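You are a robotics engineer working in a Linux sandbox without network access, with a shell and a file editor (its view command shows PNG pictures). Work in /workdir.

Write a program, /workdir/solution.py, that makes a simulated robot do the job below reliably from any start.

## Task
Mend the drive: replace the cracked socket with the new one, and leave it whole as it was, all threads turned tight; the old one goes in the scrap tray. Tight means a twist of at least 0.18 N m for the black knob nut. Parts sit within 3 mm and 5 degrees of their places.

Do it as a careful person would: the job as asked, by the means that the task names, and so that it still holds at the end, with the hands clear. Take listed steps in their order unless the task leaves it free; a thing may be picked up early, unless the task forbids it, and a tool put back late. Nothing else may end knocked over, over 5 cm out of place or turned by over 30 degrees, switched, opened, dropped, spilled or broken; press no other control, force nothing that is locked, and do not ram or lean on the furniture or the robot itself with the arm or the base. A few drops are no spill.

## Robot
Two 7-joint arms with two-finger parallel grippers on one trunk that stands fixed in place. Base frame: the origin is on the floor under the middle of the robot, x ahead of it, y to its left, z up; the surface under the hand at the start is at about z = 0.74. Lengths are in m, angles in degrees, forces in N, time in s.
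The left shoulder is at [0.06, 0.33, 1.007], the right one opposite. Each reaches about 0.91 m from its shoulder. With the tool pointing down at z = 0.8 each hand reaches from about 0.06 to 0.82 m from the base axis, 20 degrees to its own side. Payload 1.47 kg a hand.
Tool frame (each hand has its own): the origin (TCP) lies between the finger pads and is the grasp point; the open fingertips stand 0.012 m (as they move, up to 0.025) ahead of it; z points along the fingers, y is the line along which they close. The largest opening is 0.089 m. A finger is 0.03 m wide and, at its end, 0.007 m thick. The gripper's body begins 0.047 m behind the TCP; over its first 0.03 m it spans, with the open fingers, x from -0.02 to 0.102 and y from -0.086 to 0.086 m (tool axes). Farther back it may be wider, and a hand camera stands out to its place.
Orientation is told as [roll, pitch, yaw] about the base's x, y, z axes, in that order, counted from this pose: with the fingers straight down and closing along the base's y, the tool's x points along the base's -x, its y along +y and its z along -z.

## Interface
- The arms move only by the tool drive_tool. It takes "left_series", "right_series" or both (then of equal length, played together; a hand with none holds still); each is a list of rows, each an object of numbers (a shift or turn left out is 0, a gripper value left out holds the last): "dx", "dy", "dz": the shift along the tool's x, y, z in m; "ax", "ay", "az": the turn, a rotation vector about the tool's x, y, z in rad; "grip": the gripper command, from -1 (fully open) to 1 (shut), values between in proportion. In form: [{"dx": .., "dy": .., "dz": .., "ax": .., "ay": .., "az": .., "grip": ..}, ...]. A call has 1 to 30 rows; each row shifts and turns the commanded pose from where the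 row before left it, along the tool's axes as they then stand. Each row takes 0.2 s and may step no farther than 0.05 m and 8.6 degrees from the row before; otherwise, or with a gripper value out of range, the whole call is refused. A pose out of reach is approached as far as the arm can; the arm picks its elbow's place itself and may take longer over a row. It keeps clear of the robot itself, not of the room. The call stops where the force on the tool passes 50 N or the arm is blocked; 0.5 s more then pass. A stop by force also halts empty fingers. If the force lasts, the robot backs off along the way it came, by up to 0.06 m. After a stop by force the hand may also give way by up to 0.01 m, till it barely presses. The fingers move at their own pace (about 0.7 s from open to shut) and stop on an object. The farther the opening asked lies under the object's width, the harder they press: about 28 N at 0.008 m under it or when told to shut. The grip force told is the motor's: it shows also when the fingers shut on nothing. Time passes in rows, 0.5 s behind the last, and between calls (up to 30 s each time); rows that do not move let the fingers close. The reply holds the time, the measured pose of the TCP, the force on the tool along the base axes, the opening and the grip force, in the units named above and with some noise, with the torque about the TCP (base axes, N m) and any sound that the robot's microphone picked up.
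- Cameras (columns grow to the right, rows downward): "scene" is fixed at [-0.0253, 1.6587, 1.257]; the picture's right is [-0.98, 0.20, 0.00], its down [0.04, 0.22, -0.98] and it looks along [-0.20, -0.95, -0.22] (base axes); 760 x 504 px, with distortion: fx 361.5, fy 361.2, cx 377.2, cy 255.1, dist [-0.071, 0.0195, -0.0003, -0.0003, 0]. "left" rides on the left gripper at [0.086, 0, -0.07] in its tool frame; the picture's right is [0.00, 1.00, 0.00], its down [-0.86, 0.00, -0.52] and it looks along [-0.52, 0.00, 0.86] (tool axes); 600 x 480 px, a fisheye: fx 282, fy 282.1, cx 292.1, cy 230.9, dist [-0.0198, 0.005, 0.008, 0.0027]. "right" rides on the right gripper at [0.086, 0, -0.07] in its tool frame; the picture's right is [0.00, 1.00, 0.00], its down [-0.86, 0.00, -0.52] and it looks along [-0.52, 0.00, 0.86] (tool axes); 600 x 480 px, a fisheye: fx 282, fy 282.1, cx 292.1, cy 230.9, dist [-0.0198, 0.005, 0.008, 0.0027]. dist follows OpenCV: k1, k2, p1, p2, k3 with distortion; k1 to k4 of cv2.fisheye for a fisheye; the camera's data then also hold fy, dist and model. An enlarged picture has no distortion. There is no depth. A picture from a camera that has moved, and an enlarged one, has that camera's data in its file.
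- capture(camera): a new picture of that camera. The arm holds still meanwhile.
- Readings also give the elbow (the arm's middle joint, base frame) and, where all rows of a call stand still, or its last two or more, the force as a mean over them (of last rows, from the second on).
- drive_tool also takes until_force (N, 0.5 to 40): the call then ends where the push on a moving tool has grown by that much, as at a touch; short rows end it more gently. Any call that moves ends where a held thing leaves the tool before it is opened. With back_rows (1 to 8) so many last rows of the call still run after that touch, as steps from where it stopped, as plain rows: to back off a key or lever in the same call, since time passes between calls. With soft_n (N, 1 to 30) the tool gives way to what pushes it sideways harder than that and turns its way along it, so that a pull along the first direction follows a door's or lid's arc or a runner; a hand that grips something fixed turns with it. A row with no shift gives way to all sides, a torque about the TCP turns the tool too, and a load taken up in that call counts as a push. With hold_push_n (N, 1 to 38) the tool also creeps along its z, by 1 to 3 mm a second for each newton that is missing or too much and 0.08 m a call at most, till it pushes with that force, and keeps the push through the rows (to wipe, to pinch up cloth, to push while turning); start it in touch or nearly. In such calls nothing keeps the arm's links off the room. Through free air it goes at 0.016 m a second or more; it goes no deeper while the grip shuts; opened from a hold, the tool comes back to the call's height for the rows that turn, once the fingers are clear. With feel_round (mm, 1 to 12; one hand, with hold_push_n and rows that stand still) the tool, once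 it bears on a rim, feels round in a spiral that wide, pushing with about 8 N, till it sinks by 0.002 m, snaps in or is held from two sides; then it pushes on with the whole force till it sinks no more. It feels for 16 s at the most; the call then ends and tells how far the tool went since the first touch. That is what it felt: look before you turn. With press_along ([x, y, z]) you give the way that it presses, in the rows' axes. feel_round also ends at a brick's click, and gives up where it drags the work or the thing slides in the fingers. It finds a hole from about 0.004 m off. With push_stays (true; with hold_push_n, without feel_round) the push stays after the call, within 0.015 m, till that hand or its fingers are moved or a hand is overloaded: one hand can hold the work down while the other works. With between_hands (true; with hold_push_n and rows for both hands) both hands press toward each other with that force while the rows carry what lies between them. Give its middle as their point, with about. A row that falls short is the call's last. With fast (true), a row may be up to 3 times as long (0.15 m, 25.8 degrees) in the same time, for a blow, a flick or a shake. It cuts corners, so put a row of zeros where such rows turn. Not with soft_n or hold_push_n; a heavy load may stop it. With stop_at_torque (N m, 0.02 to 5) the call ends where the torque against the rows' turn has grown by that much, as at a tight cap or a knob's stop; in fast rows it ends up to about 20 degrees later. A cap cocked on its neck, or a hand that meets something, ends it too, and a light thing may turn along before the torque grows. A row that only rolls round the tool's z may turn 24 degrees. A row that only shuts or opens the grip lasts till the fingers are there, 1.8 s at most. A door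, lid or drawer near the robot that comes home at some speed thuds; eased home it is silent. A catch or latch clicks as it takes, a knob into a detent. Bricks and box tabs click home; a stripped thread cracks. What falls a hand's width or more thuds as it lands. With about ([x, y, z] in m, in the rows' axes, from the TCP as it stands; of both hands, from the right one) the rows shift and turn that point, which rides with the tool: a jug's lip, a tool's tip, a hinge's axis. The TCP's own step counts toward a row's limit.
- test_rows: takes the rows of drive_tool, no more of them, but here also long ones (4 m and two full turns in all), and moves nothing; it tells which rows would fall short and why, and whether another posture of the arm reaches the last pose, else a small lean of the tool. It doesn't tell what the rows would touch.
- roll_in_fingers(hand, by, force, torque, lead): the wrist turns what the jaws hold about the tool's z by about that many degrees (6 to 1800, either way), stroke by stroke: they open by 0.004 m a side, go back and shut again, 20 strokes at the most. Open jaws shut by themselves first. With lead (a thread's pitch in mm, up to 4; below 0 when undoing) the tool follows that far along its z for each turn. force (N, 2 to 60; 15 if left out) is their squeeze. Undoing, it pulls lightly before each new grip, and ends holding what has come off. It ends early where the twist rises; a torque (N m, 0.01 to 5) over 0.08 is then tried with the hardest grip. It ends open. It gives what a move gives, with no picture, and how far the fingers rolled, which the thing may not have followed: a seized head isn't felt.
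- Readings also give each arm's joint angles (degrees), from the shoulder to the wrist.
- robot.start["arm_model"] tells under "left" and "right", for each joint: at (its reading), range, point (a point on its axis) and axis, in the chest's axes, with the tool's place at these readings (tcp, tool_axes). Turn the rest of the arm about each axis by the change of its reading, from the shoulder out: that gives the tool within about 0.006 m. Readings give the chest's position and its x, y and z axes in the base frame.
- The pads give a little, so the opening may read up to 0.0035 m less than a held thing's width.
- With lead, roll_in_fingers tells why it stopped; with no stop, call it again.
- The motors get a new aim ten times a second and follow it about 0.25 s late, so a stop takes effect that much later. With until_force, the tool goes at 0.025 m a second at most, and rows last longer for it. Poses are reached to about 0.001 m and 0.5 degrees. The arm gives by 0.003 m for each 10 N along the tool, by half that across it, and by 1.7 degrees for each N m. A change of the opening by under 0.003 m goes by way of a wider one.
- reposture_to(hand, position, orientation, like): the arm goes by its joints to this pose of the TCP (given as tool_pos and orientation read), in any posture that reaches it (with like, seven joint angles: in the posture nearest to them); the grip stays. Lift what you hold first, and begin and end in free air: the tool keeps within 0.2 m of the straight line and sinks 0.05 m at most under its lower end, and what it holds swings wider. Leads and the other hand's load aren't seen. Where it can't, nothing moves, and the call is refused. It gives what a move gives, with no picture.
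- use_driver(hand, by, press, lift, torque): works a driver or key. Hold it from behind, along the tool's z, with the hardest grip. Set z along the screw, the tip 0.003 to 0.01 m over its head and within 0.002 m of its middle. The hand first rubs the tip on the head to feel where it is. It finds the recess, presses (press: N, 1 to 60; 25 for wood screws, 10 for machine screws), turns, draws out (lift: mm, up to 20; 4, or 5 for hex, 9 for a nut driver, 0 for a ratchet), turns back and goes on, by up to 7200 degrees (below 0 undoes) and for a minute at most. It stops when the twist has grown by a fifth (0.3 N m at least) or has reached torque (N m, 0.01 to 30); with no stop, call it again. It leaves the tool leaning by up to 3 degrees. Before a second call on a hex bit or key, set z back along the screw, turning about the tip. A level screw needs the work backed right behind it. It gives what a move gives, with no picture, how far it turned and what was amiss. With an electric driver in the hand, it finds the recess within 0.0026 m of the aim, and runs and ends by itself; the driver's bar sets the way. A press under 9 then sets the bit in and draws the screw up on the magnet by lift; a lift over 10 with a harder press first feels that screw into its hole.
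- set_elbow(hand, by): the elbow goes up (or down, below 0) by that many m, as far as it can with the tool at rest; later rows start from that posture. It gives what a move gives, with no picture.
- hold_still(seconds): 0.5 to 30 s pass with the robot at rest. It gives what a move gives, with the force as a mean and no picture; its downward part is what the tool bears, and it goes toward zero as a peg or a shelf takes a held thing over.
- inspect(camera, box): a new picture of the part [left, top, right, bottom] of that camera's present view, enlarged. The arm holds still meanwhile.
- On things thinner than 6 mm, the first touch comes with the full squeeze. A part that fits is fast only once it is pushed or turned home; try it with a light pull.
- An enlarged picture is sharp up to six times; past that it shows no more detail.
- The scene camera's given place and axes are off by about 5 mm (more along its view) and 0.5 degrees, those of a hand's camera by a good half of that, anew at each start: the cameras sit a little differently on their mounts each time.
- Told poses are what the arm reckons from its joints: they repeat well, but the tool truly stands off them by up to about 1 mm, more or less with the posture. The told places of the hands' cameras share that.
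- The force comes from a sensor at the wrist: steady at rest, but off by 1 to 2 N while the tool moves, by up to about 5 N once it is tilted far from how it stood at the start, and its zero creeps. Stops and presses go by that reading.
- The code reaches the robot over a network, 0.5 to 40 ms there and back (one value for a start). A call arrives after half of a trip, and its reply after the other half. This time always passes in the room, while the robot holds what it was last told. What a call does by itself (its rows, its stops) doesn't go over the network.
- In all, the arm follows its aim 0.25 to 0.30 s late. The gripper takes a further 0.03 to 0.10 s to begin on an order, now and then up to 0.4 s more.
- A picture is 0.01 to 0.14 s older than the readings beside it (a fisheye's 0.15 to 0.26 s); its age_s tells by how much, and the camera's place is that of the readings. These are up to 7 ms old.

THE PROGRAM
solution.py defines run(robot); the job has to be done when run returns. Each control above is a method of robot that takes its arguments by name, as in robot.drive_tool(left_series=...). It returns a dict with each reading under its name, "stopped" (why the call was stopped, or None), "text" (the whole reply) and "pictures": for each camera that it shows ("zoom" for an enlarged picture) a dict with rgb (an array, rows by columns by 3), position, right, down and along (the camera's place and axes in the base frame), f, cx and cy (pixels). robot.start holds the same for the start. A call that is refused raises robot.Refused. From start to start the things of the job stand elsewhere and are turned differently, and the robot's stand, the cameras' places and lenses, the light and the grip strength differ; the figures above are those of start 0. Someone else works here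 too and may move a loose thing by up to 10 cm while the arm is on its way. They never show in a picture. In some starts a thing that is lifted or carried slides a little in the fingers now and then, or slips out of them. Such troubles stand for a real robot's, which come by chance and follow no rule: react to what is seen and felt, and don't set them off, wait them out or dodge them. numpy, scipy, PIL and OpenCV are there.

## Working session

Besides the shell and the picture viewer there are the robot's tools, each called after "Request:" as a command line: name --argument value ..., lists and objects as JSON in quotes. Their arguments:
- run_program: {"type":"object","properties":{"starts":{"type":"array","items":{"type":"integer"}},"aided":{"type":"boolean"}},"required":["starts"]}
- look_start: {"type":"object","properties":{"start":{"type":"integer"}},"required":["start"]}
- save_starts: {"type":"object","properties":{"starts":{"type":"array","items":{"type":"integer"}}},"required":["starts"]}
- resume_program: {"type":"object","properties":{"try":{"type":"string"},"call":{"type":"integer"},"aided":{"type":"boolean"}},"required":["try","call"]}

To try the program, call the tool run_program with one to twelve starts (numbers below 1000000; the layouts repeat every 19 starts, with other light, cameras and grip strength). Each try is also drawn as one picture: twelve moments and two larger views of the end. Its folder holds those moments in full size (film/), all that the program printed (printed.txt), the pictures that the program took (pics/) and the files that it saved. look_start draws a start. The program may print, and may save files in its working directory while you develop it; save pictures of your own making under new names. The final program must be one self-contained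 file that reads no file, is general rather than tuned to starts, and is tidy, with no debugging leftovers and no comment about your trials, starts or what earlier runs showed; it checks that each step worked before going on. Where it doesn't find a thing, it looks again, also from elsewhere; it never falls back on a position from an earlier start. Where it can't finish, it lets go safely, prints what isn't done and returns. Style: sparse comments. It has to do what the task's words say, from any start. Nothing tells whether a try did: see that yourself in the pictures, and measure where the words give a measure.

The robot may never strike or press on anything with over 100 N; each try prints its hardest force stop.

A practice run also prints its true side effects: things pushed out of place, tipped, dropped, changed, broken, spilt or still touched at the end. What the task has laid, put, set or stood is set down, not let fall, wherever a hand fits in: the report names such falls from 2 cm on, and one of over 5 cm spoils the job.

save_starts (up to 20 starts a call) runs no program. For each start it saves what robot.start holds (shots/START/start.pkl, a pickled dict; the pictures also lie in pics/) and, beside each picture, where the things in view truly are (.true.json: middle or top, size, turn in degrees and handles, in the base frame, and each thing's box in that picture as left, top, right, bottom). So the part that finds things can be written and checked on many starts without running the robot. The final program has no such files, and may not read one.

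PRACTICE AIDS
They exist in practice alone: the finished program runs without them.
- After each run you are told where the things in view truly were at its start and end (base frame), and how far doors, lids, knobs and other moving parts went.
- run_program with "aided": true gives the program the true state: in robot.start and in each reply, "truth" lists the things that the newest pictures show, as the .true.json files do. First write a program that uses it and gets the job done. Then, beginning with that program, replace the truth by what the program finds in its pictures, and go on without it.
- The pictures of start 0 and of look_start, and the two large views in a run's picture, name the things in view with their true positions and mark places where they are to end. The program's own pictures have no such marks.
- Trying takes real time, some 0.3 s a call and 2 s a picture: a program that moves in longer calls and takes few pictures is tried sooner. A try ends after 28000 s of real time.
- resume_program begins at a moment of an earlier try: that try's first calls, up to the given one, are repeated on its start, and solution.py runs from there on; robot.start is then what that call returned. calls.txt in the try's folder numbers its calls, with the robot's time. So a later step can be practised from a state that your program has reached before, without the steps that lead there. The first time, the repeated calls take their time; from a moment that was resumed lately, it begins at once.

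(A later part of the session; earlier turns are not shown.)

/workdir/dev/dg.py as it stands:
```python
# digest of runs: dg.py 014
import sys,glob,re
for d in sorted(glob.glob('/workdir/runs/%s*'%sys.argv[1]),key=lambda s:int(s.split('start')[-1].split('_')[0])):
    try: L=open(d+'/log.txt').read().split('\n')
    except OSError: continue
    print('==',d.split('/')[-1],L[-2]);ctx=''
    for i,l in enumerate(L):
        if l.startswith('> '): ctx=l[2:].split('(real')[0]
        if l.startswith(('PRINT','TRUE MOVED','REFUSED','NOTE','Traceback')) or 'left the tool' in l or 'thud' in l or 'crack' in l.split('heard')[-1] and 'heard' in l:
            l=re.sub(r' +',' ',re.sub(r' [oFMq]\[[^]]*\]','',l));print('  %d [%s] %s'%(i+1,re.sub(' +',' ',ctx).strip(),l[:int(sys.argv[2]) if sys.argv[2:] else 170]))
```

Request:
run_program --starts '[121,122,123,124,125,127]' --aided true

```text
start 121: the program ran to its end; ended at 1431 s after 806 calls; force stops 0; side effects: none; picture: runs/024_start121/film.png
truly, at the start (base frame, m): drive frame middle [0.574, 0.179, 0.805], turned -152.0 degrees; new socket middle [0.449, -0.222, 0.752], turned -54.0 degrees; keeper block middle [0.535, 0.15, 0.846], turned -152.0 degrees; drive motor middle [0.595, 0.2, 0.816], turned -152.0 degrees; pulley guard middle [0.577, 0.173, 0.872], turned -152.0 degrees; tension spring pack middle [0.53, 0.202, 0.864], turned -152.0 degrees; black knob nut middle [0.669, 0.223, 0.873], turned -152.0 degrees; black knob nut middle [0.484, 0.123, 0.873], turned -152.0 degrees; cracked socket middle [0.551, 0.159, 0.828], turned -152.0 degrees; scrap tray top [0.665, -0.208, 0.744], turned -79.0 degrees; scrap tray middle [0.665, -0.208, 0.752], turned -82.0 degrees
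truly, at the end (base frame, m): drive frame middle [0.573, 0.18, 0.805], turned -152.0 degrees; new socket middle [0.55, 0.16, 0.828], turned -152.0 degrees; keeper block middle [0.534, 0.151, 0.846], turned 28.0 degrees; drive motor middle [0.595, 0.201, 0.816], turned -152.0 degrees; pulley guard middle [0.577, 0.174, 0.872], turned -152.0 degrees; tension spring pack middle [0.53, 0.203, 0.864], turned -151.0 degrees; black knob nut middle [0.668, 0.223, 0.873], turned -61.0 degrees; black knob nut middle [0.483, 0.124, 0.873], turned -164.0 degrees; cracked socket middle [0.663, -0.208, 0.755], turned 98.0 degrees; scrap tray top [0.665, -0.208, 0.744], turned -79.0 degrees
first knob nut: it slipped out of the fingers
second knob nut: it slipped out of the fingers
cracked socket: it slipped out of the fingers
keeper: it slipped out of the fingers
spring pack: it slipped out of the fingers
The drive is mended.

start 122: the program ran to its end; ended at 1355 s after 756 calls; force stops 0; side effects: none; picture: runs/024_start122/film.png
truly, at the start (base frame, m): drive frame middle [0.615, 0.238, 0.805], turned -41.0 degrees; new socket middle [0.566, -0.06, 0.752], turned 179.0 degrees; keeper block middle [0.655, 0.211, 0.846], turned -41.0 degrees; drive motor middle [0.588, 0.25, 0.816], turned -41.0 degrees; pulley guard middle [0.619, 0.242, 0.872], turned -41.0 degrees; tension spring pack middle [0.608, 0.188, 0.864], turned -41.0 degrees; black knob nut middle [0.54, 0.311, 0.873], turned -41.0 degrees; black knob nut middle [0.698, 0.174, 0.873], turned -41.0 degrees; cracked socket middle [0.641, 0.223, 0.828], turned -41.0 degrees; scrap tray top [0.693, -0.025, 0.744], turned -100.0 degrees; scrap tray middle [0.693, -0.025, 0.752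], turned -103.0 degrees
truly, at the end (base frame, m): drive frame middle [0.615, 0.238, 0.805], turned -41.0 degrees; new socket middle [0.641, 0.223, 0.828], turned -42.0 degrees; keeper block middle [0.656, 0.211, 0.846], turned -41.0 degrees; drive motor middle [0.588, 0.25, 0.816], turned -41.0 degrees; pulley guard middle [0.62, 0.242, 0.872], turned -41.0 degrees; tension spring pack middle [0.608, 0.188, 0.864], turned -41.0 degrees; black knob nut middle [1.067, 0.668, 0.755], turned -143.0 degrees; black knob nut middle [0.698, 0.174, 0.873], turned 101.0 degrees; cracked socket middle [0.693, -0.025, 0.756], turned -118.0 degrees; scrap tray top [0.693, -0.025, 0.744], turned -100.0 degrees
spring pack: it slipped out of the fingers
second knob nut: it slipped out of the fingers
second knob nut: it found no way there; nothing moved
second knob nut: it found no way there; nothing moved
first knob nut: it slipped out of the fingers
Stopped: the first knob nut could not be moved. Not done: fit the first knob nut.

start 123: the program ran to its end; ended at 2826 s after 1479 calls; force stops 0; side effects: none; picture: runs/024_start123/film.png
truly, at the start (base frame, m): drive frame middle [0.599, 0.245, 0.805], turned -112.0 degrees; new socket middle [0.522, -0.177, 0.752], turned 171.0 degrees; keeper block middle [0.586, 0.198, 0.846], turned -112.0 degrees; drive motor middle [0.602, 0.274, 0.816], turned -112.0 degrees; pulley guard middle [0.605, 0.242, 0.872], turned -112.0 degrees; tension spring pack middle [0.55, 0.235, 0.864], turned -112.0 degrees; black knob nut middle [0.644, 0.34, 0.873], turned -112.0 degrees; black knob nut middle [0.565, 0.145, 0.873], turned -112.0 degrees; cracked socket middle [0.593, 0.215, 0.828],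 turned -112.0 degrees; scrap tray top [0.515, 0.001, 0.744], turned 180.0 degrees; scrap tray middle [0.515, 0.001, 0.752], turned 177.0 degrees
truly, at the end (base frame, m): drive frame middle [0.598, 0.245, 0.805], turned -112.0 degrees; new socket middle [0.594, 0.215, 0.828], turned -113.0 degrees; keeper block middle [0.586, 0.198, 0.846], turned -112.0 degrees; drive motor middle [0.602, 0.274, 0.816], turned -112.0 degrees; pulley guard middle [0.604, 0.242, 0.872], turned -112.0 degrees; tension spring pack middle [0.549, 0.235, 0.864], turned -111.0 degrees; black knob nut middle [0.685, 0.431, 0.75], turned 160.0 degrees; black knob nut middle [0.477, 0.297, 0.75], turned -158.0 degrees; cracked socket middle [0.515, 0.002, 0.756], turned -138.0 degrees; scrap tray top [0.515, 0.001, 0.744], turned 180.0 degrees; brass thumb nut middle [0.525, -0.625, 0.748], turned -90.0 degrees
keeper: it slipped out of the fingers
new socket: it slipped out of the fingers
guard: it slipped out of the fingers
second knob nut: it does not sit right
second knob nut: the drive is not where it was
second knob nut: it slipped out of the fingers
second knob nut: the drive is not where it was
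second knob nut: it does not go in
second knob nut: it does not sit right
second knob nut: the drive is not where it was
second knob nut: it does not go in
second knob nut: it does not go in
second knob nut: it does not go in
second knob nut: it does not go in
second knob nut: it has slid in the fingers
second knob nut: it does not go in
second knob nut: it does not go in
Stopped: the second knob nut could not be moved. Not done: fit the second knob nut; fit the first knob nut.

start 124: the program ran to its end; ended at 1317 s after 719 calls; force stops 0; side effects: none; picture: runs/024_start124/film.png
truly, at the start (base frame, m): drive frame middle [0.568, 0.191, 0.805], turned -85.0 degrees; new socket middle [0.448, 0.143, 0.752], turned -48.0 degrees; keeper block middle [0.579, 0.144, 0.846], turned -85.0 degrees; drive motor middle [0.557, 0.219, 0.816], turned -85.0 degrees; pulley guard middle [0.575, 0.192, 0.872], turned -85.0 degrees; tension spring pack middle [0.53, 0.16, 0.864], turned -85.0 degrees; black knob nut middle [0.566, 0.296, 0.873], turned -85.0 degrees; black knob nut middle [0.584, 0.087, 0.873], turned -85.0 degrees; cracked socket middle [0.578, 0.162, 0.828], turned -85.0 degrees; scrap tray top [0.561, -0.026, 0.744], turned -176.0 degrees; scrap tray middle [0.561, -0.026, 0.752], turned -179.0 degrees
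truly, at the end (base frame, m): drive frame middle [0.566, 0.191, 0.805], turned -85.0 degrees; new socket middle [0.575, 0.162, 0.828], turned -85.0 degrees; keeper block middle [0.576, 0.144, 0.846], turned -85.0 degrees; drive motor middle [0.556, 0.219, 0.816], turned -85.0 degrees; pulley guard middle [0.573, 0.192, 0.872], turned -85.0 degrees; tension spring pack middle [0.527, 0.16, 0.864], turned -84.0 degrees; black knob nut middle [0.563, 0.297, 0.873], turned 84.0 degrees; black knob nut middle [0.581, 0.087, 0.873], turned 61.0 degrees; cracked socket middle [0.562, -0.027, 0.756], turned -150.0 degrees; scrap tray top [0.561, -0.026, 0.744], turned -176.0 degrees; brass thumb nut middle [0.525, -0.625, 0.748], turned -90.0 degrees
motor: it slipped out of the fingers
cracked socket: it slipped out of the fingers
new socket: the new socket is not where it was
motor: something is in the way of its seat
motor: it slipped out of the fingers
guard: the guard is not where it was
The drive is mended.

start 125: the program ran to its end; ended at 1534 s after 806 calls; force stops 0; side effects: none; picture: runs/024_start125/film.png
truly, at the start (base frame, m): drive frame middle [0.658, 0.081, 0.805], turned -65.0 degrees; new socket middle [0.48, -0.063, 0.752], turned -143.0 degrees; keeper block middle [0.684, 0.04, 0.846], turned -65.0 degrees; drive motor middle [0.638, 0.104, 0.816], turned -65.0 degrees; pulley guard middle [0.664, 0.084, 0.872], turned -65.0 degrees; tension spring pack middle [0.632, 0.039, 0.864], turned -65.0 degrees; black knob nut middle [0.619, 0.179, 0.873], turned -65.0 degrees; black knob nut middle [0.708, -0.011, 0.873], turned -65.0 degrees; cracked socket middle [0.676, 0.057, 0.828], turned -65.0 degrees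; scrap tray top [0.583, -0.246, 0.744], turned -117.0 degrees
truly, at the end (base frame, m): drive frame middle [0.657, 0.081, 0.805], turned -65.0 degrees; new socket middle [0.675, 0.057, 0.828], turned -65.0 degrees; keeper block middle [0.683, 0.04, 0.846], turned -65.0 degrees; drive motor middle [0.638, 0.104, 0.816], turned -65.0 degrees; pulley guard middle [0.663, 0.084, 0.872], turned -65.0 degrees; tension spring pack middle [0.63, 0.039, 0.864], turned -64.0 degrees; black knob nut middle [0.619, 0.179, 0.873], turned -61.0 degrees; black knob nut middle [0.706, -0.012, 0.873], turned 0.0 degrees; cracked socket middle [0.583, -0.242, 0.755], turned 30.0 degrees; scrap tray top [0.583, -0.246, 0.744], turned -117.0 degrees
keeper: it slipped out of the fingers
cracked socket: it slipped out of the fingers
new socket: it slipped out of the fingers
new socket: the new socket is not where it was
first knob nut: it slipped out of the fingers
The drive is mended.

start 127: the program ran to its end; ended at 1368 s after 741 calls; force stops 0; side effects: none; picture: runs/024_start127/film.png
truly, at the start (base frame, m): drive frame middle [0.656, 0.112, 0.805], turned -110.0 degrees; new socket middle [0.547, -0.215, 0.752], turned 101.0 degrees; keeper block middle [0.646, 0.065, 0.846], turned -110.0 degrees; drive motor middle [0.658, 0.142, 0.816], turned -110.0 degrees; pulley guard middle [0.662, 0.11, 0.872], turned -110.0 degrees; tension spring pack middle [0.608, 0.1, 0.864], turned -110.0 degrees; black knob nut middle [0.698, 0.208, 0.873], turned -110.0 degrees; black knob nut middle [0.627, 0.011, 0.873], turned -110.0 degrees; cracked socket middle [0.652, 0.082, 0.828], turned -110.0 degrees; scrap tray top [0.753, -0.293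, 0.744], turned -88.0 degrees
truly, at the end (base frame, m): drive frame middle [0.655, 0.112, 0.805], turned -110.0 degrees; new socket middle [0.651, 0.082, 0.828], turned -109.0 degrees; keeper block middle [0.645, 0.065, 0.846], turned -109.0 degrees; drive motor middle [0.657, 0.142, 0.816], turned -112.0 degrees; pulley guard middle [0.662, 0.11, 0.872], turned -110.0 degrees; tension spring pack middle [0.607, 0.1, 0.866], turned -110.0 degrees; black knob nut middle [0.697, 0.209, 0.873], turned 168.0 degrees; black knob nut middle [0.625, 0.011, 0.873], turned 177.0 degrees; cracked socket middle [0.765, -0.283, 0.756], turned -38.0 degrees; scrap tray top [0.755, -0.293, 0.744], turned -88.0 degrees
new socket: it slipped out of the fingers
new socket: something is in the way of its seat
second knob nut: the second knob nut is not where it was
first knob nut: it slipped out of the fingers
The drive is mended.
```

```bash
cd /workdir; python3 dev/dg.py 024_start123 200 | cut -c1-250; p(){ sed -n "$2,$3p" runs/$1/log.txt | cut -c1-330 | sed -E 's/ +/ /g; s/ q\[[^]]*\]//; s/\[ /[/g'; }; n=$(grep -n "> carry second knob nut" runs/024_start123/log.txt | tail -1 | cut -d: -f1); p 024_start123 $n $((n+110))
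```

```text
== 024_start123 END real 3386
  286 [park left] NOTE forced drop keeper row 2 from z130 D [ 44. 60. 131.]
  287 [park left] PRINT keeper: it slipped out of the fingers
  310 [recover] NOTE located True keeper [745.33 183.35 752.73] y-86.3 t89.0 m0.92 {[0.745, 0.194, 0.751] y93.0 t90 z[0.74, 0.762]} loc038
  357 [install left new socket] NOTE forced drop new socket row 9 from z94 D [186. 33. 93.]
  358 [install left new socket] PRINT new socket: it slipped out of the fingers
  381 [recover] NOTE located True new socket [561.99 25.64 768.45] y-145.8 t4.0 m0.83 {[0.562, 0.026, 0.778] y-145.0 t4 z[0.764, 0.792]} loc052
  442 [park left] TRUE MOVED drive motor [ 471. 525. 804. -143. 0.] [ 461. 516. 805. -144. 12.]
  447 [pick left keeper lean 0 w22] TRUE MOVED drive motor [ 461. 516. 805. -144. 12.] [ 471. 517. 804. -128. 0.]
  569 [install left guard]  c415 drive l t730 n7 p[518.4 286.3 922.1] w45.2 heard: thud
  571 [install left guard] NOTE forced drop guard row 3 from z148 D [-10. -96. 149.]
  572 [install left guard] PRINT guard: it slipped out of the fingers
  595 [recover] NOTE located True guard [493.28 302.14 740.78] y-113.4 t0.3 m0.76 {[0.493, 0.302, 0.754] y-113.0 t0 z[0.74, 0.769]} loc091
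  721 [screw_down second knob nut] PRINT second knob nut: it does not sit right
  730 [pick left second knob nut lean 5 w29] PRINT second knob nut: the drive is not where it was
  874 [install left second knob nut] NOTE forced drop second knob nut row 3 from z159 D [105. -0. 160.]
  875 [install left second knob nut] PRINT second knob nut: it slipped out of the fingers
  896 [recover] NOTE located True second knob nut [564.24 144.29 871.56] y-41.3 t1.5 m0.67 {[0.685, 0.431, 0.75] y160.0 t0 z[0.74, 0.76]} {[0.565, 0.145, 0.879] y-89.0 t0 z[0.869, 0.889]} loc117
  903 [pick left second knob nut lean 5 w29] PRINT second knob nut: the drive is not where it was
  999 [start_thread left] PRINT second knob nut: it does not go in
  1121 [screw_down second knob nut] PRINT second knob nut: it does not sit right
  1130 [pick left second knob nut lean 0 w29] PRINT second knob nut: the drive is not where it was
  1342 [start_thread left] PRINT second knob nut: it does not go in
  1442 [start_thread left] PRINT second knob nut: it does not go in
  1544 [start_thread left] PRINT second knob nut: it does not go in
  1643 [start_thread left] PRINT second knob nut: it does not go in
  1696 [start_thread left] PRINT second knob nut: it has slid in the fingers
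  1796 [start_thread left] PRINT second knob nut: it does not go in
  1896 [start_thread left] PRINT second knob nut: it does not go in
  1897 [start_thread left] PRINT Stopped: the second knob nut could not be moved. Not done: fit the second knob nut; fit the first knob nut.
> carry second knob nut (real 1241)
> pick left second knob nut lean 0 w29 (real 1241)
 c462 drive l t806 n2 p[607.7 255.8 979.4] o[0.9 -8.4 -112.6] F[0.2 0.4 -0.2] M[-0.05 0.05 0. ] w53.2 
 c463 repos l t808 n0 p[685.8 99.4 980.3] o[0.1 0. 157.3] F[-0.4 0.6 -0.1] M[-0.1 -0.03 0.01] w53.2 
 c464 drive l t810 n6 p[686. 100.5 844.2] o[0.2 -0.1 157.5] F[-0.4 0.2 -0.3] M[-0.02 -0.05 0. ] w53.2 
 c465 drive l t811 n1 p[686.1 100.4 844.2] o[0.2 0. 157.5] F[-0.2 0.34 0.02] M[-0.05 -0.02 0. ] w37.9 
 fit [98] second knob nut m0.88 [685.67 100.22 740.09] y-45.1 t0.0 d[-0.27 0.5 0.09 0. 0. 0.03] | 
 true {[0.685, 0.431, 0.75] y160.0 t0 z[0.74, 0.76]} {[0.687, 0.101, 0.75] y129.0 t0 z[0.74, 0.76]}
 c467 drive l t815 n15 {'until_force': 5.0} p[685.7 100.6 774. ] o[-0.3 -0.1 157.5] F[-0.2 0.5 -0.1] M[-0.07 -0.02 0. ] w37.9 
 fit [99] second knob nut m0.79 [685.49 100.14 740.74] y-45.2 t0.0 d[-0.18 -0.07 0.74 0. -0.03 -0.11] | 
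 true {[0.685, 0.431, 0.75] y160.0 t0 z[0.74, 0.76]} {[0.687, 0.101, 0.75] y129.0 t0 z[0.74, 0.76]}
 c469 drive l t816 n1 p[685.8 100.7 774.2] o[-0.4 -0.1 157.2] F[-0.17 0.47 0.15] M[-0.08 -0.01 0. ] w30.0 
 c470 drive l t818 n5 {'until_force': 15} p[686.2 100.5 788.3] o[-0.4 -0.1 157.2] F[-0.1 0.3 -0.1] M[-0.05 0. 0.01] w30.0 
 fit [100] second knob nut m0.61 [-0.37 0.82 33.6 ] r[0.3 -0.3 -157.8] d[-0.37 -0.05 -0.59 -0.01 0.08 -0.09] | 
 true {[0.685, 0.431, 0.75] y160.0 t0 z[0.74, 0.76]} {[0.687, 0.101, 0.764] y130.0 t0 z[0.754, 0.774]}
 held True [-0.37 0.82 33.6 ] r[0.3 -0.3 -157.8] d[-0.37 -0.05 -0.59 -0.01 0.08 -0.09]
> install left second knob nut (real 1258)
 c472 drive l t822 n14 p[562.7 144.5 932.9] o[-0.2 -0.3 -110.4] F[-0.2 0.5 -0.4] M[-0.07 -0.02 0.01] w30.0 
 fit [101] second knob nut m0.75 [-0.49 1.13 33.5 ] r[0.2 -0.4 -157.6] d[-0.11 0.31 -0.1 0.08 0.07 0.15] | drive m0.66 [605.92 239.78 739.17] y-111.4 t0.4 d[1.16 -0.68 0.03 -0. 0.02 1.16] | 
 true {[0.685, 0.431, 0.75] y160.0 t0 z[0.74, 0.76]} {[0.563, 0.145, 0.909] y-138.0 t0 z[0.899, 0.919]} {[0.598, 0.245, 0.805] y-112.0 t0 z[0.74, 0.87]}
 held True [-0.49 1.13 33.5 ] r[0.2 -0.4 -157.6] d[-0.11 0.31 -0.1 0.08 0.07 0.15]
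 c474 drive l t825 n8 {'until_force': 5.0} p[566.2 142.7 906.6] o[-0.2 -0.3 -108.7] F[0. 0.6 0. ] M[-0.09 0.02 0. ] w30.0 
 fit [102] second knob nut m0.80 [-0.21 0.87 33.52] r[0.3 -0.3 -157.8] d[0.28 -0.25 0.02 -0.07 -0.05 -0.15] | drive m0.86 [606.19 239.73 739.14] y-111.6 t0.4 d[0.27 -0.05 -0.03 0.01 -0. -0.24] | 
 true {[0.685, 0.431, 0.75] y160.0 t0 z[0.74, 0.76]} {[0.566, 0.144, 0.882] y-136.0 t0 z[0.872, 0.892]} {[0.598, 0.245, 0.805] y-112.0 t0 z[0.74, 0.87]}
 held True [-0.21 0.87 33.52] r[0.3 -0.3 -157.8] d[0.28 -0.25 0.02 -0.07 -0.05 -0.15]
> start_thread left (real 1270)
 c476 drive l t828 n9 {'until_force': 3} p[566.6 142.8 905. ] o[-0.7 -0.3 -109.2] F[-0.1 0.5 0.6] M[-0.08 -0.01 0. ] w30.0 stopped in row 5 (left hand): TOUCH 
 c477 drive l t832 n17 {'stop_at_torque': 0.1} p[567.3 142.2 905.4] o[0.7 0.2 70.6] F[0.2 0.3 -0.2] M[-0.05 0.04 0. ] w30.0 
 c478 drive l t834 n3 p[567.3 141.9 909.8] o[0.6 0.2 70.7] F[-0.06 0.26 -0.22] M[-0.04 -0.02 0. ] w30.0 
 c479 drive l t836 n10 p[566.3 142.3 904.8] o[-0.7 -0.1 -108.7] F[-0.5 0.2 -0.1] M[-0.03 -0.06 0.01] w30.0 
 c480 drive l t840 n17 {'stop_at_torque': 0.1} p[565.3 144.8 902.8] o[0.8 -0.1 71.9] F[-5.4 5.1 -1. ] M[0.09 -0.06 0.03] w30.0 
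 c481 drive l t842 n3 p[565.3 144.9 902.8] o[0.8 -0.1 71.9] F[-2.29 4.01 -7.66] M[0. -0.24 -0.01] w30.0 
 c482 drive l t842 n1 p[565.3 144.9 902.8] o[0.8 -0.1 71.9] F[-5.7 5.5 -1.2] M[0.04 -0.05 -0.02] w30.0 
 c483 drive l t844 n1 p[565.2 144.9 902.8] o[0.7 -0.1 71.9] F[-0.11 0.43 0.05] M[-0.03 0. 0. ] w37.9 
 c484 drive l t846 n6 p[568.2 141.2 975.4] o[0.7 -0.1 71.4] F[0. 0.1 -0.2] M[-0.03 0.01 0.01] w37.9 
 fit [103] drive m0.71 [604.85 243.03 739.5 ] y-112.2 t0.4 d[-1.34 3.3 0.36 -0.13 0. -0.55] | second knob nut m0.86 [564.39 145.52 869.53] y-127.9 t1.1 d[0.28 -0.04 0.24 0. -0.07 -0.59] | 
 true {[0.598, 0.245, 0.805] y-112.0 t0 z[0.74, 0.87]} {[0.685, 0.431, 0.75] y160.0 t0 z[0.74, 0.76]} {[0.565, 0.145, 0.879] y46.0 t0 z[0.869, 0.889]}
> screw_down second knob nut (real 1298)
 c486 repos l t850 n0 p[564.5 145.3 979.7] o[0. 0.1 -105.4] F[-0.1 0.4 0. ] M[-0.06 -0.01 -0.01] w37.9 
 c487 drive l t851 n3 p[564.2 145.4 974.5] o[0. 0.1 -105.5] F[-0.3 0.4 0.1] M[-0.07 -0.04 0. ] w37.9 
 c488 drive l t852 n1 p[564.3 145.4 974.4] o[0. 0.1 -105.5] F[-0.26 0.42 0.03] M[-0.03 -0.01 0. ] w37.9 
 fit [104] drive m0.61 [606.75 241. 739.39] y-112.0 t0.4 d[1.89 -2.03 -0.11 0.13 -0.03 0.19] | second knob nut m0.94 [565.61 143.5 869.4 ] y-128.5 t0.0 d[0.23 -0.03 -0.13 -0. -0.03 -0.55] | 
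 true {[0.598, 0.245, 0.805] y-112.0 t0 z[0.74, 0.87]} {[0.685, 0.431, 0.75] y160.0 t0 z[0.74, 0.76]} {[0.565, 0.145, 0.879] y46.0 t0 z[0.869, 0.889]}
 c490 drive l t856 n16 {'until_force': 5.0} p[565.5 143.4 903. ] o[-0.1 -0.4 -106. ] F[0. 0.3 0.2] M[-0.05 0.01 0. ] w37.9 
 fit [105] second knob nut m0.87 [565.18 143.43 869.86] y-128.5 t0.0 d[-0.43 -0.07 0.46 0. -0.05 -0.06] | 
 true {[0.685, 0.431, 0.75] y160.0 t0 z[0.74, 0.76]} {[0.565, 0.145, 0.879] y46.0 t0 z[0.869, 0.889]}
 c492 drive l t862 n18 {'soft_n': 1, 'stop_at_torque': 0.1} p[565. 145.5 902.8] o[-0.1 0.1 74.1] F[1.17 0.29 0.08] M[-0.06 -0.03 -0.01] w30.0 
 c493 drive l t865 n11 p[565.1 145.7 903.5] o[0.2 -0.2 -105.8] F[-0.4 0.3 0.2] M[-0.05 -0.05 0. ] w37.9 
 c494 drive l t866 n2 p[565.3 143.5 902.4] o[0.1 -0.2 -106.3] F[-0.1 0.6 0. ] M[-0.08 -0.01 0.01] w37.9 
 c495 drive l t871 n18 {'soft_n': 1, 'stop_at_torque': 0.1} p[565.1 145.7 902.2] o[-0.1 0.3 73.8] F[0.96 0.53 0.14] M[-0.03 -0.02 -0.01] w30.0 
 c496 drive l t874 n12 p[565.5 145.4 902.5] o[0.2 -0.5 -106.1] F[-0.3 0.4 0.1] M[-0.06 -0.04 0. ] w37.9 
 c497 drive l t876 n2 p[565.2 143.3 902.2] o[0.2 -0.5 -106.2] F[-0.2 0.5 0.2] M[-0.08 -0.03 0. ] w37.9 
 c498 drive l t880 n18 {'soft_n': 1, 'stop_at_torque': 0.1} p[564.9 145.8 902.1] o[-0.3 -0.1 74. ] F[1.76 0.88 0.12] M[0.01 -0.02 -0.03] w30.0 
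 c499 drive l t883 n12 p[565.2 146.1 902.8] o[0.4 0. -106. ] F[-0.2 0.5 0. ] M[-0.07 -0.03 0. ] w37.9 
 c500 drive l t884 n2 p[565.7 143.7 901. ] o[0. -0.6 -106. ] F[-0.2 0.8 0. ] M[-0.12 -0.02 -0.01] w37.9 
 c501 drive l t890 n18 {'soft_n': 1, 'stop_at_torque': 0.1} p[564.9 145.7 900.5] o[-0.3 0.4 74. ] F[0.58 0.2 0.09] M[-0.01 -0.05 -0.03] w30.0 
 c502 drive l t893 n11 p[564.9 145.4 900.8] o[0.4 -0.4 -105.9] F[-0.5 0.5 0. ] M[-0.08 -0.07 0. ] w37.9 
 c503 drive l t894 n2 p[565.3 142.9 901.1] o[-0.1 -0.4 -106. ] F[-0.6 0.6 0. ] M[-0.09 -0.08 0. ] w37.9 
 c504 drive l t900 n18 {'soft_n': 1, 'stop_at_torque': 0.1} p[565. 145.8 900.7] o[-0.4 0.1 73.6] F[1. 0.53 0.11] M[-0.05 -0.03 -0.03] w30.0 
 c505 drive l t903 n12 p[565.3 145.9 901.1] o[0.5 -0.3 -105.5] F[-0.4 0.3 -0.1] M[-0.05 -0.05 0. ] w37.9 
 c506 drive l t904 n2 p[565.2 143.5 901. ] o[0. -0.3 -106.3] F[-0.1 0.4 0.1] M[-0.06 0. 0. ] w37.9 
 c507 drive l t909 n18 {'soft_n': 1, 'stop_at_torque': 0.1} p[564.7 145.9 900.3] o[-0.3 0.6 73.5] F[0.91 0.18 -0.14] M[0.03 0.14 -0.03] w30.0 
 c508 drive l t912 n12 p[565.6 145.3 900.4] o[0.4 -0.3 -105.6] F[-0.2 0.3 0.2] M[-0.05 -0.01 0. ] w37.9 
 c509 drive l t913 n2 p[565.4 143.1 900.7] o[-0.1 -0.3 -106.2] F[-0.5 0.6 0.1] M[-0.09 -0.06 0. ] w37.9 
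 c510 drive l t918 n18 {'soft_n': 1, 'stop_at_torque': 0.1} p[564.9 145.5 899.4] o[-0.3 0.4 73.8] F[0.66 1.19 -0.08] M[-0.03 -0.06 -0.03] w30.0 
 c511 drive l t921 n12 p[564.4 145.3 899.5] o[0.6 -0.3 -106. ] F[0.1 0.4 0. ] M[-0.06 0.03 0. ] w37.9 
 c512 drive l t922 n2 p[565.5 143.7 900.1] o[-0.1 -0.3 -106. ] F[-0.3 0.3 -0.2] M[-0.05 -0.03 0. ] w37.9 
 c513 drive l t928 n18 {'soft_n': 1, 'stop_at_torque': 0.1} p[564.9 145.7 899.8] o[-0.3 0.4 73.8] F[1.35 1.02 0.09] M[-0.01 -0.11 -0.03] w30.0 
 c514 drive l t932 n12 p[565.3 144.7 900.1] o[0.3 -0.5 -105.9] F[-0.1 0.3 -0.2] M[-0.05 0. 0. ] w37.9 
 c515 drive l t932 n2 p[565.1 143.8 899.2] o[-0.1 -0.5 -105.9] F[0.1 0.4 0.1] M[-0.06 0.01 0. ] w37.9 
 c516 drive l t937 n18 {'soft_n': 1, 'stop_at_torque': 0.1} p[564.7 145.5 898.8] o[-0.3 0. 74. ] F[0.56 0.72 0.02] M[-0.05 -0.03 -0.03] w30.0 
 c517 drive l t940 n12 p[564.8 145.6 898.6] o[0.5 -0.2 -106. ] F[0. 0.4 0. ] M[-0.05 0. 0. ] w37.9 
 c518 drive l t941 n2 p[565.6 143.3 898.7] o[0. -0.2 -106. ] F[-0.1 0.3 -0.1] M[-0.04 0. 0. ] w37.9 
 c519 drive l t947 n18 {'soft_n': 1, 'stop_at_torque': 0.1} p[564.8 145.6 898.1] o[-0.2 -0.1 73.9] F[0.35 0.41 0.08] M[-0.08 -0.04 -0.02] w30.0 
 c520 drive l t950 n12 p[564.7 145.3 899.2] o[0.4 0. -106.1] F[-0.3 0.4 0.1] M[-0.06 -0.04 0. ] w37.9 
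 c521 drive l t951 n2 p[566. 143.5 897.6] o[0. -0.5 -106.2] F[0. 0.4 0.1] M[-0.05 0.01 0. ] w37.9 
 c522 drive l t956 n18 {'soft_n': 1, 'stop_at_torque': 0.1} p[565. 145.7 896.9] o[0. 0.4 74. ] F[0.98 0.12 -0.07] M[-0.04 -0.06 -0.04] w30.0 
 c523 drive l t959 n11 p[565.8 145.9 897.3] o[0.1 -0.4 -105.8] F[-0.3 0.6 -0.5] M[-0.09 -0.03 0.01] w37.9 
 c524 drive l t960 n2 p[565.1 142.6 897.4] o[0.1 -0.4 -105.9] F[-0.1 0.4 -0.1] M[-0.06 0. 0. ] w37.9 
 c525 drive l t962 n18 {'soft_n': 1, 'stop_at_torque': 0.1} p[563.8 143. 897.1] o[0. -0.4 -120.3] F[-0.7 0.9 0.1] M[-0.03 -0.03 -0.1 ] w30.0 stopped in row 4 (left hand): TWIST 
 c526 drive l t963 n4 p[564. 142.7 897.4] o[0. -0.4 -105.8] F[-0.08 0.4 -0.02] M[-0.05 0. 0. ] w37.9 
 c527 drive l t964 n2 p[565.2 143.6 897.8] o[0. -0.4 -105.8] F[0. 0.4 0.2] M[-0.06 0. 0. ] w37.9 
 c528 drive l t965 n1 p[564.4 143.8 897.6] o[-0.1 -0.4 -105.8] F[-2.17 0.91 0.74] M[-0.05 0.08 0.02] w29.3 
 c529 drive l t966 n1 p[564.3 143.8 897.6] o[-0.1 -0.5 -108.6] F[-4. 1.1 1.2] M[-0.09 -0.03 0.14] w29.3 
 c530 drive l t967 n1 p[564.3 143.9 897.6] o[0. -0.5 -111.7] F[-3.9 0.9 0.7] M[-0.04 -0.02 0.15] w29.3 
 c531 drive l t967 n1 p[564.3 143.9 897.6] o[0. -0.6 -114.4] F[-4.3 1.3 0.7] M[-0.11 -0.16 0.18] w29.3 
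 c532 drive l t968 n1 p[564.2 144. 897.6] o[0.1 -0.6 -117.3] F[-4.7 1.9 1.7] M[-0.08 -0.04 0.22] w29.3 
 c533 drive l t969 n1 p[564.2 143.9 897.6] o[0.1 -0.5 -120.3] F[-4.3 1.5 1.2] M[-0.13 -0.03 0.31] w29.5 
 c534 drive l t971 n1 p[564.2 143.9 897.7] o[0.1 -0.5 -120.3] F[-0.3 0.5 -0.07] M[-0.04 -0.01 0.01] w37.7 
 c535 drive l t973 n7 p[565.3 143.8 966.7] o[0.1 -0.5 -120.8] F[0. 0.3 -0.2] M[-0.05 0. 0. ] w37.7 
 fit [106] drive m0.79 [607.82 240.32 739.3 ] y-112.1 t0.4 d[1.07 -0.68 -0.09 0.06 -0.01 -0.1 ] | second knob nut m0.85 [564.88 143.57 863.77] y-110.5 t0.0 d[-0.31 0.14 -0.09 0. -0.01 0.01] | 
 true {[0.598, 0.245, 0.805] y-112.0 t0 z[0.74, 0.87]} {[0.685, 0.431, 0.75] y160.0 t0 z[0.74, 0.76]} {[0.565, 0.145, 0.873] y-161.0 t0 z[0.863, 0.883]}
PRINT second knob nut: it does not sit right
> recover (real 1422)
> pick left second knob nut lean 5 w29 (real 1422)
 c537 drive l t974 n2 p[566.1 143.7 979.9] o[0.1 -0.5 -120.8] F[-0.2 0.2 -0.2] M[-0.03 -0.01 0. ] w37.7 
 c538 repos l t978 n0 p[565.3 135.1 979.7] o[0.2 -4.9 91.9] F[-0.3 0.2 -0.1] M[-0.03 -0.04 0. ] w37.7 
 c539 drive l t979 n3 p[565.1 135.6 968.3] o[-0.4 -5.3 92. ] F[-0.2 0.5 0. ] M[-0.06 -0.02 0. ] w37.7 
 c540 drive l t980 n1 p[565. 135.5 968.2] o[-0.4 -5.3 92. ] F[-0.28 0.33 -0.06] M[-0.04 -0.01 0. ] w37.7 
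 fit [107] drive m0.33 [604.81 240.67 739.45] y-111.6 t0.4 d[-3.01 0.36 0.16 -0.04 0.04 0.48] | second knob nut m0.85 [564.16 145.29 863.89] y-110.4 t0.0 d[0.28 -0.28 0.13 0.04 -0.01 0.07] | 
 true {[0.598, 0.245, 0.805] y-112.0 t0 z[0.74, 0.87]} {[0.685, 0.431, 0.75] y160.0 t0 z[0.74, 0.76]} {[0.565, 0.145, 0.873] y-161.0 t0 z[0.863, 0.883]}
PRINT second knob nut: the drive is not where it was
> recover (real 1427)
> hunt drive (real 1427)
 c542 drive l t982 n1 p[565. 135.5 968.2] o[-0.4 -5.3 92. ] F[-0.3 0.33 -0.07] M[-0.04 -0.04 0. ] w74.3 
 c543 drive l t982 n2 p[564.7 135.7 979.8] o[-0.4 -5.3 92. ] F[-0.3 0.4 0.1] M[-0.06 -0.03 -0.01] w74.3 
 c544 repos l t986 n0 p[607.7 260.3 1020.6] o[-0.2 0. -89.3] F[-0.2 0.2 -0.2] M[-0.03 -0.02 0. ] w74.3 
 c545 drive l t988 n3 p[607.5 260.2 1019.5] o[0.3 -0.1 -89.3] F[-0.21 0.46 -0.03] M[-0.06 -0.01 0.01] w74.3 
 find [108] drive True m0.57 [605.26 240.88 738.81] y-112.1 t0.3 1.0s
> pick left second knob nut lean 5 w29 (real 1434)
 c547 repos l t992 n0 p[570. 139.2 980.4] o[-0.2 -5.2 137.1] F[0. 0.4 0. ] M[-0.07 0.01 0. ] w74.3 
```

```bash
cd /workdir; ls; ls src dev; wc -l src/*; cat dev/build.sh
```

```text
dev
old
pics
runs
shots
solution.py
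src
start0
dev:
build.sh
c1.py
dg.py
e1.py
e2.py
e3.py
e4.py
e5.py
e6.py
e7.py
ed.py
hook.py
kin.py
lg.sh
lib0.py
model.py
mont.py
pk.py
pv.py
r1.py
r2.py
r3.py
seek.py
sheet.py
t1.py
t10.py
t11.py
t11.sh
t12.py
t13.py
t14.py
t15.py
t16.py
t17.py
t17.sh
t18.py
t19.py
t2.py
t20.py
t3.py
t4.py
t5.py
t6.py
t7.py
t8.py
t9.py
tri.py
vis.py
x_data.py
x_drag.py
x_drop.py
x_hand.py
x_nut.py
x_nut2.py
x_tip.py

src:
a_head.py
b_solid.py
c_parts.py
d_view.py
e_find.py
f_arm.py
g_parts.py
h_scene.py
i_job.py
  113 src/a_head.py
  149 src/b_solid.py
   59 src/c_parts.py
  239 src/d_view.py
  247 src/e_find.py
  225 src/f_arm.py
  120 src/g_parts.py
  176 src/h_scene.py
  469 src/i_job.py
 1797 total
cd /workdir; cat src/[a-z]_*.py > /tmp/clean.py; if [ "$1" = clean ]; then cp /tmp/clean.py solution.py; else cat /tmp/clean.py dev/hook.py $1 > solution.py; fi; python3 -c "import ast;ast.parse(open('solution.py').read())"; wc -l solution.py
```

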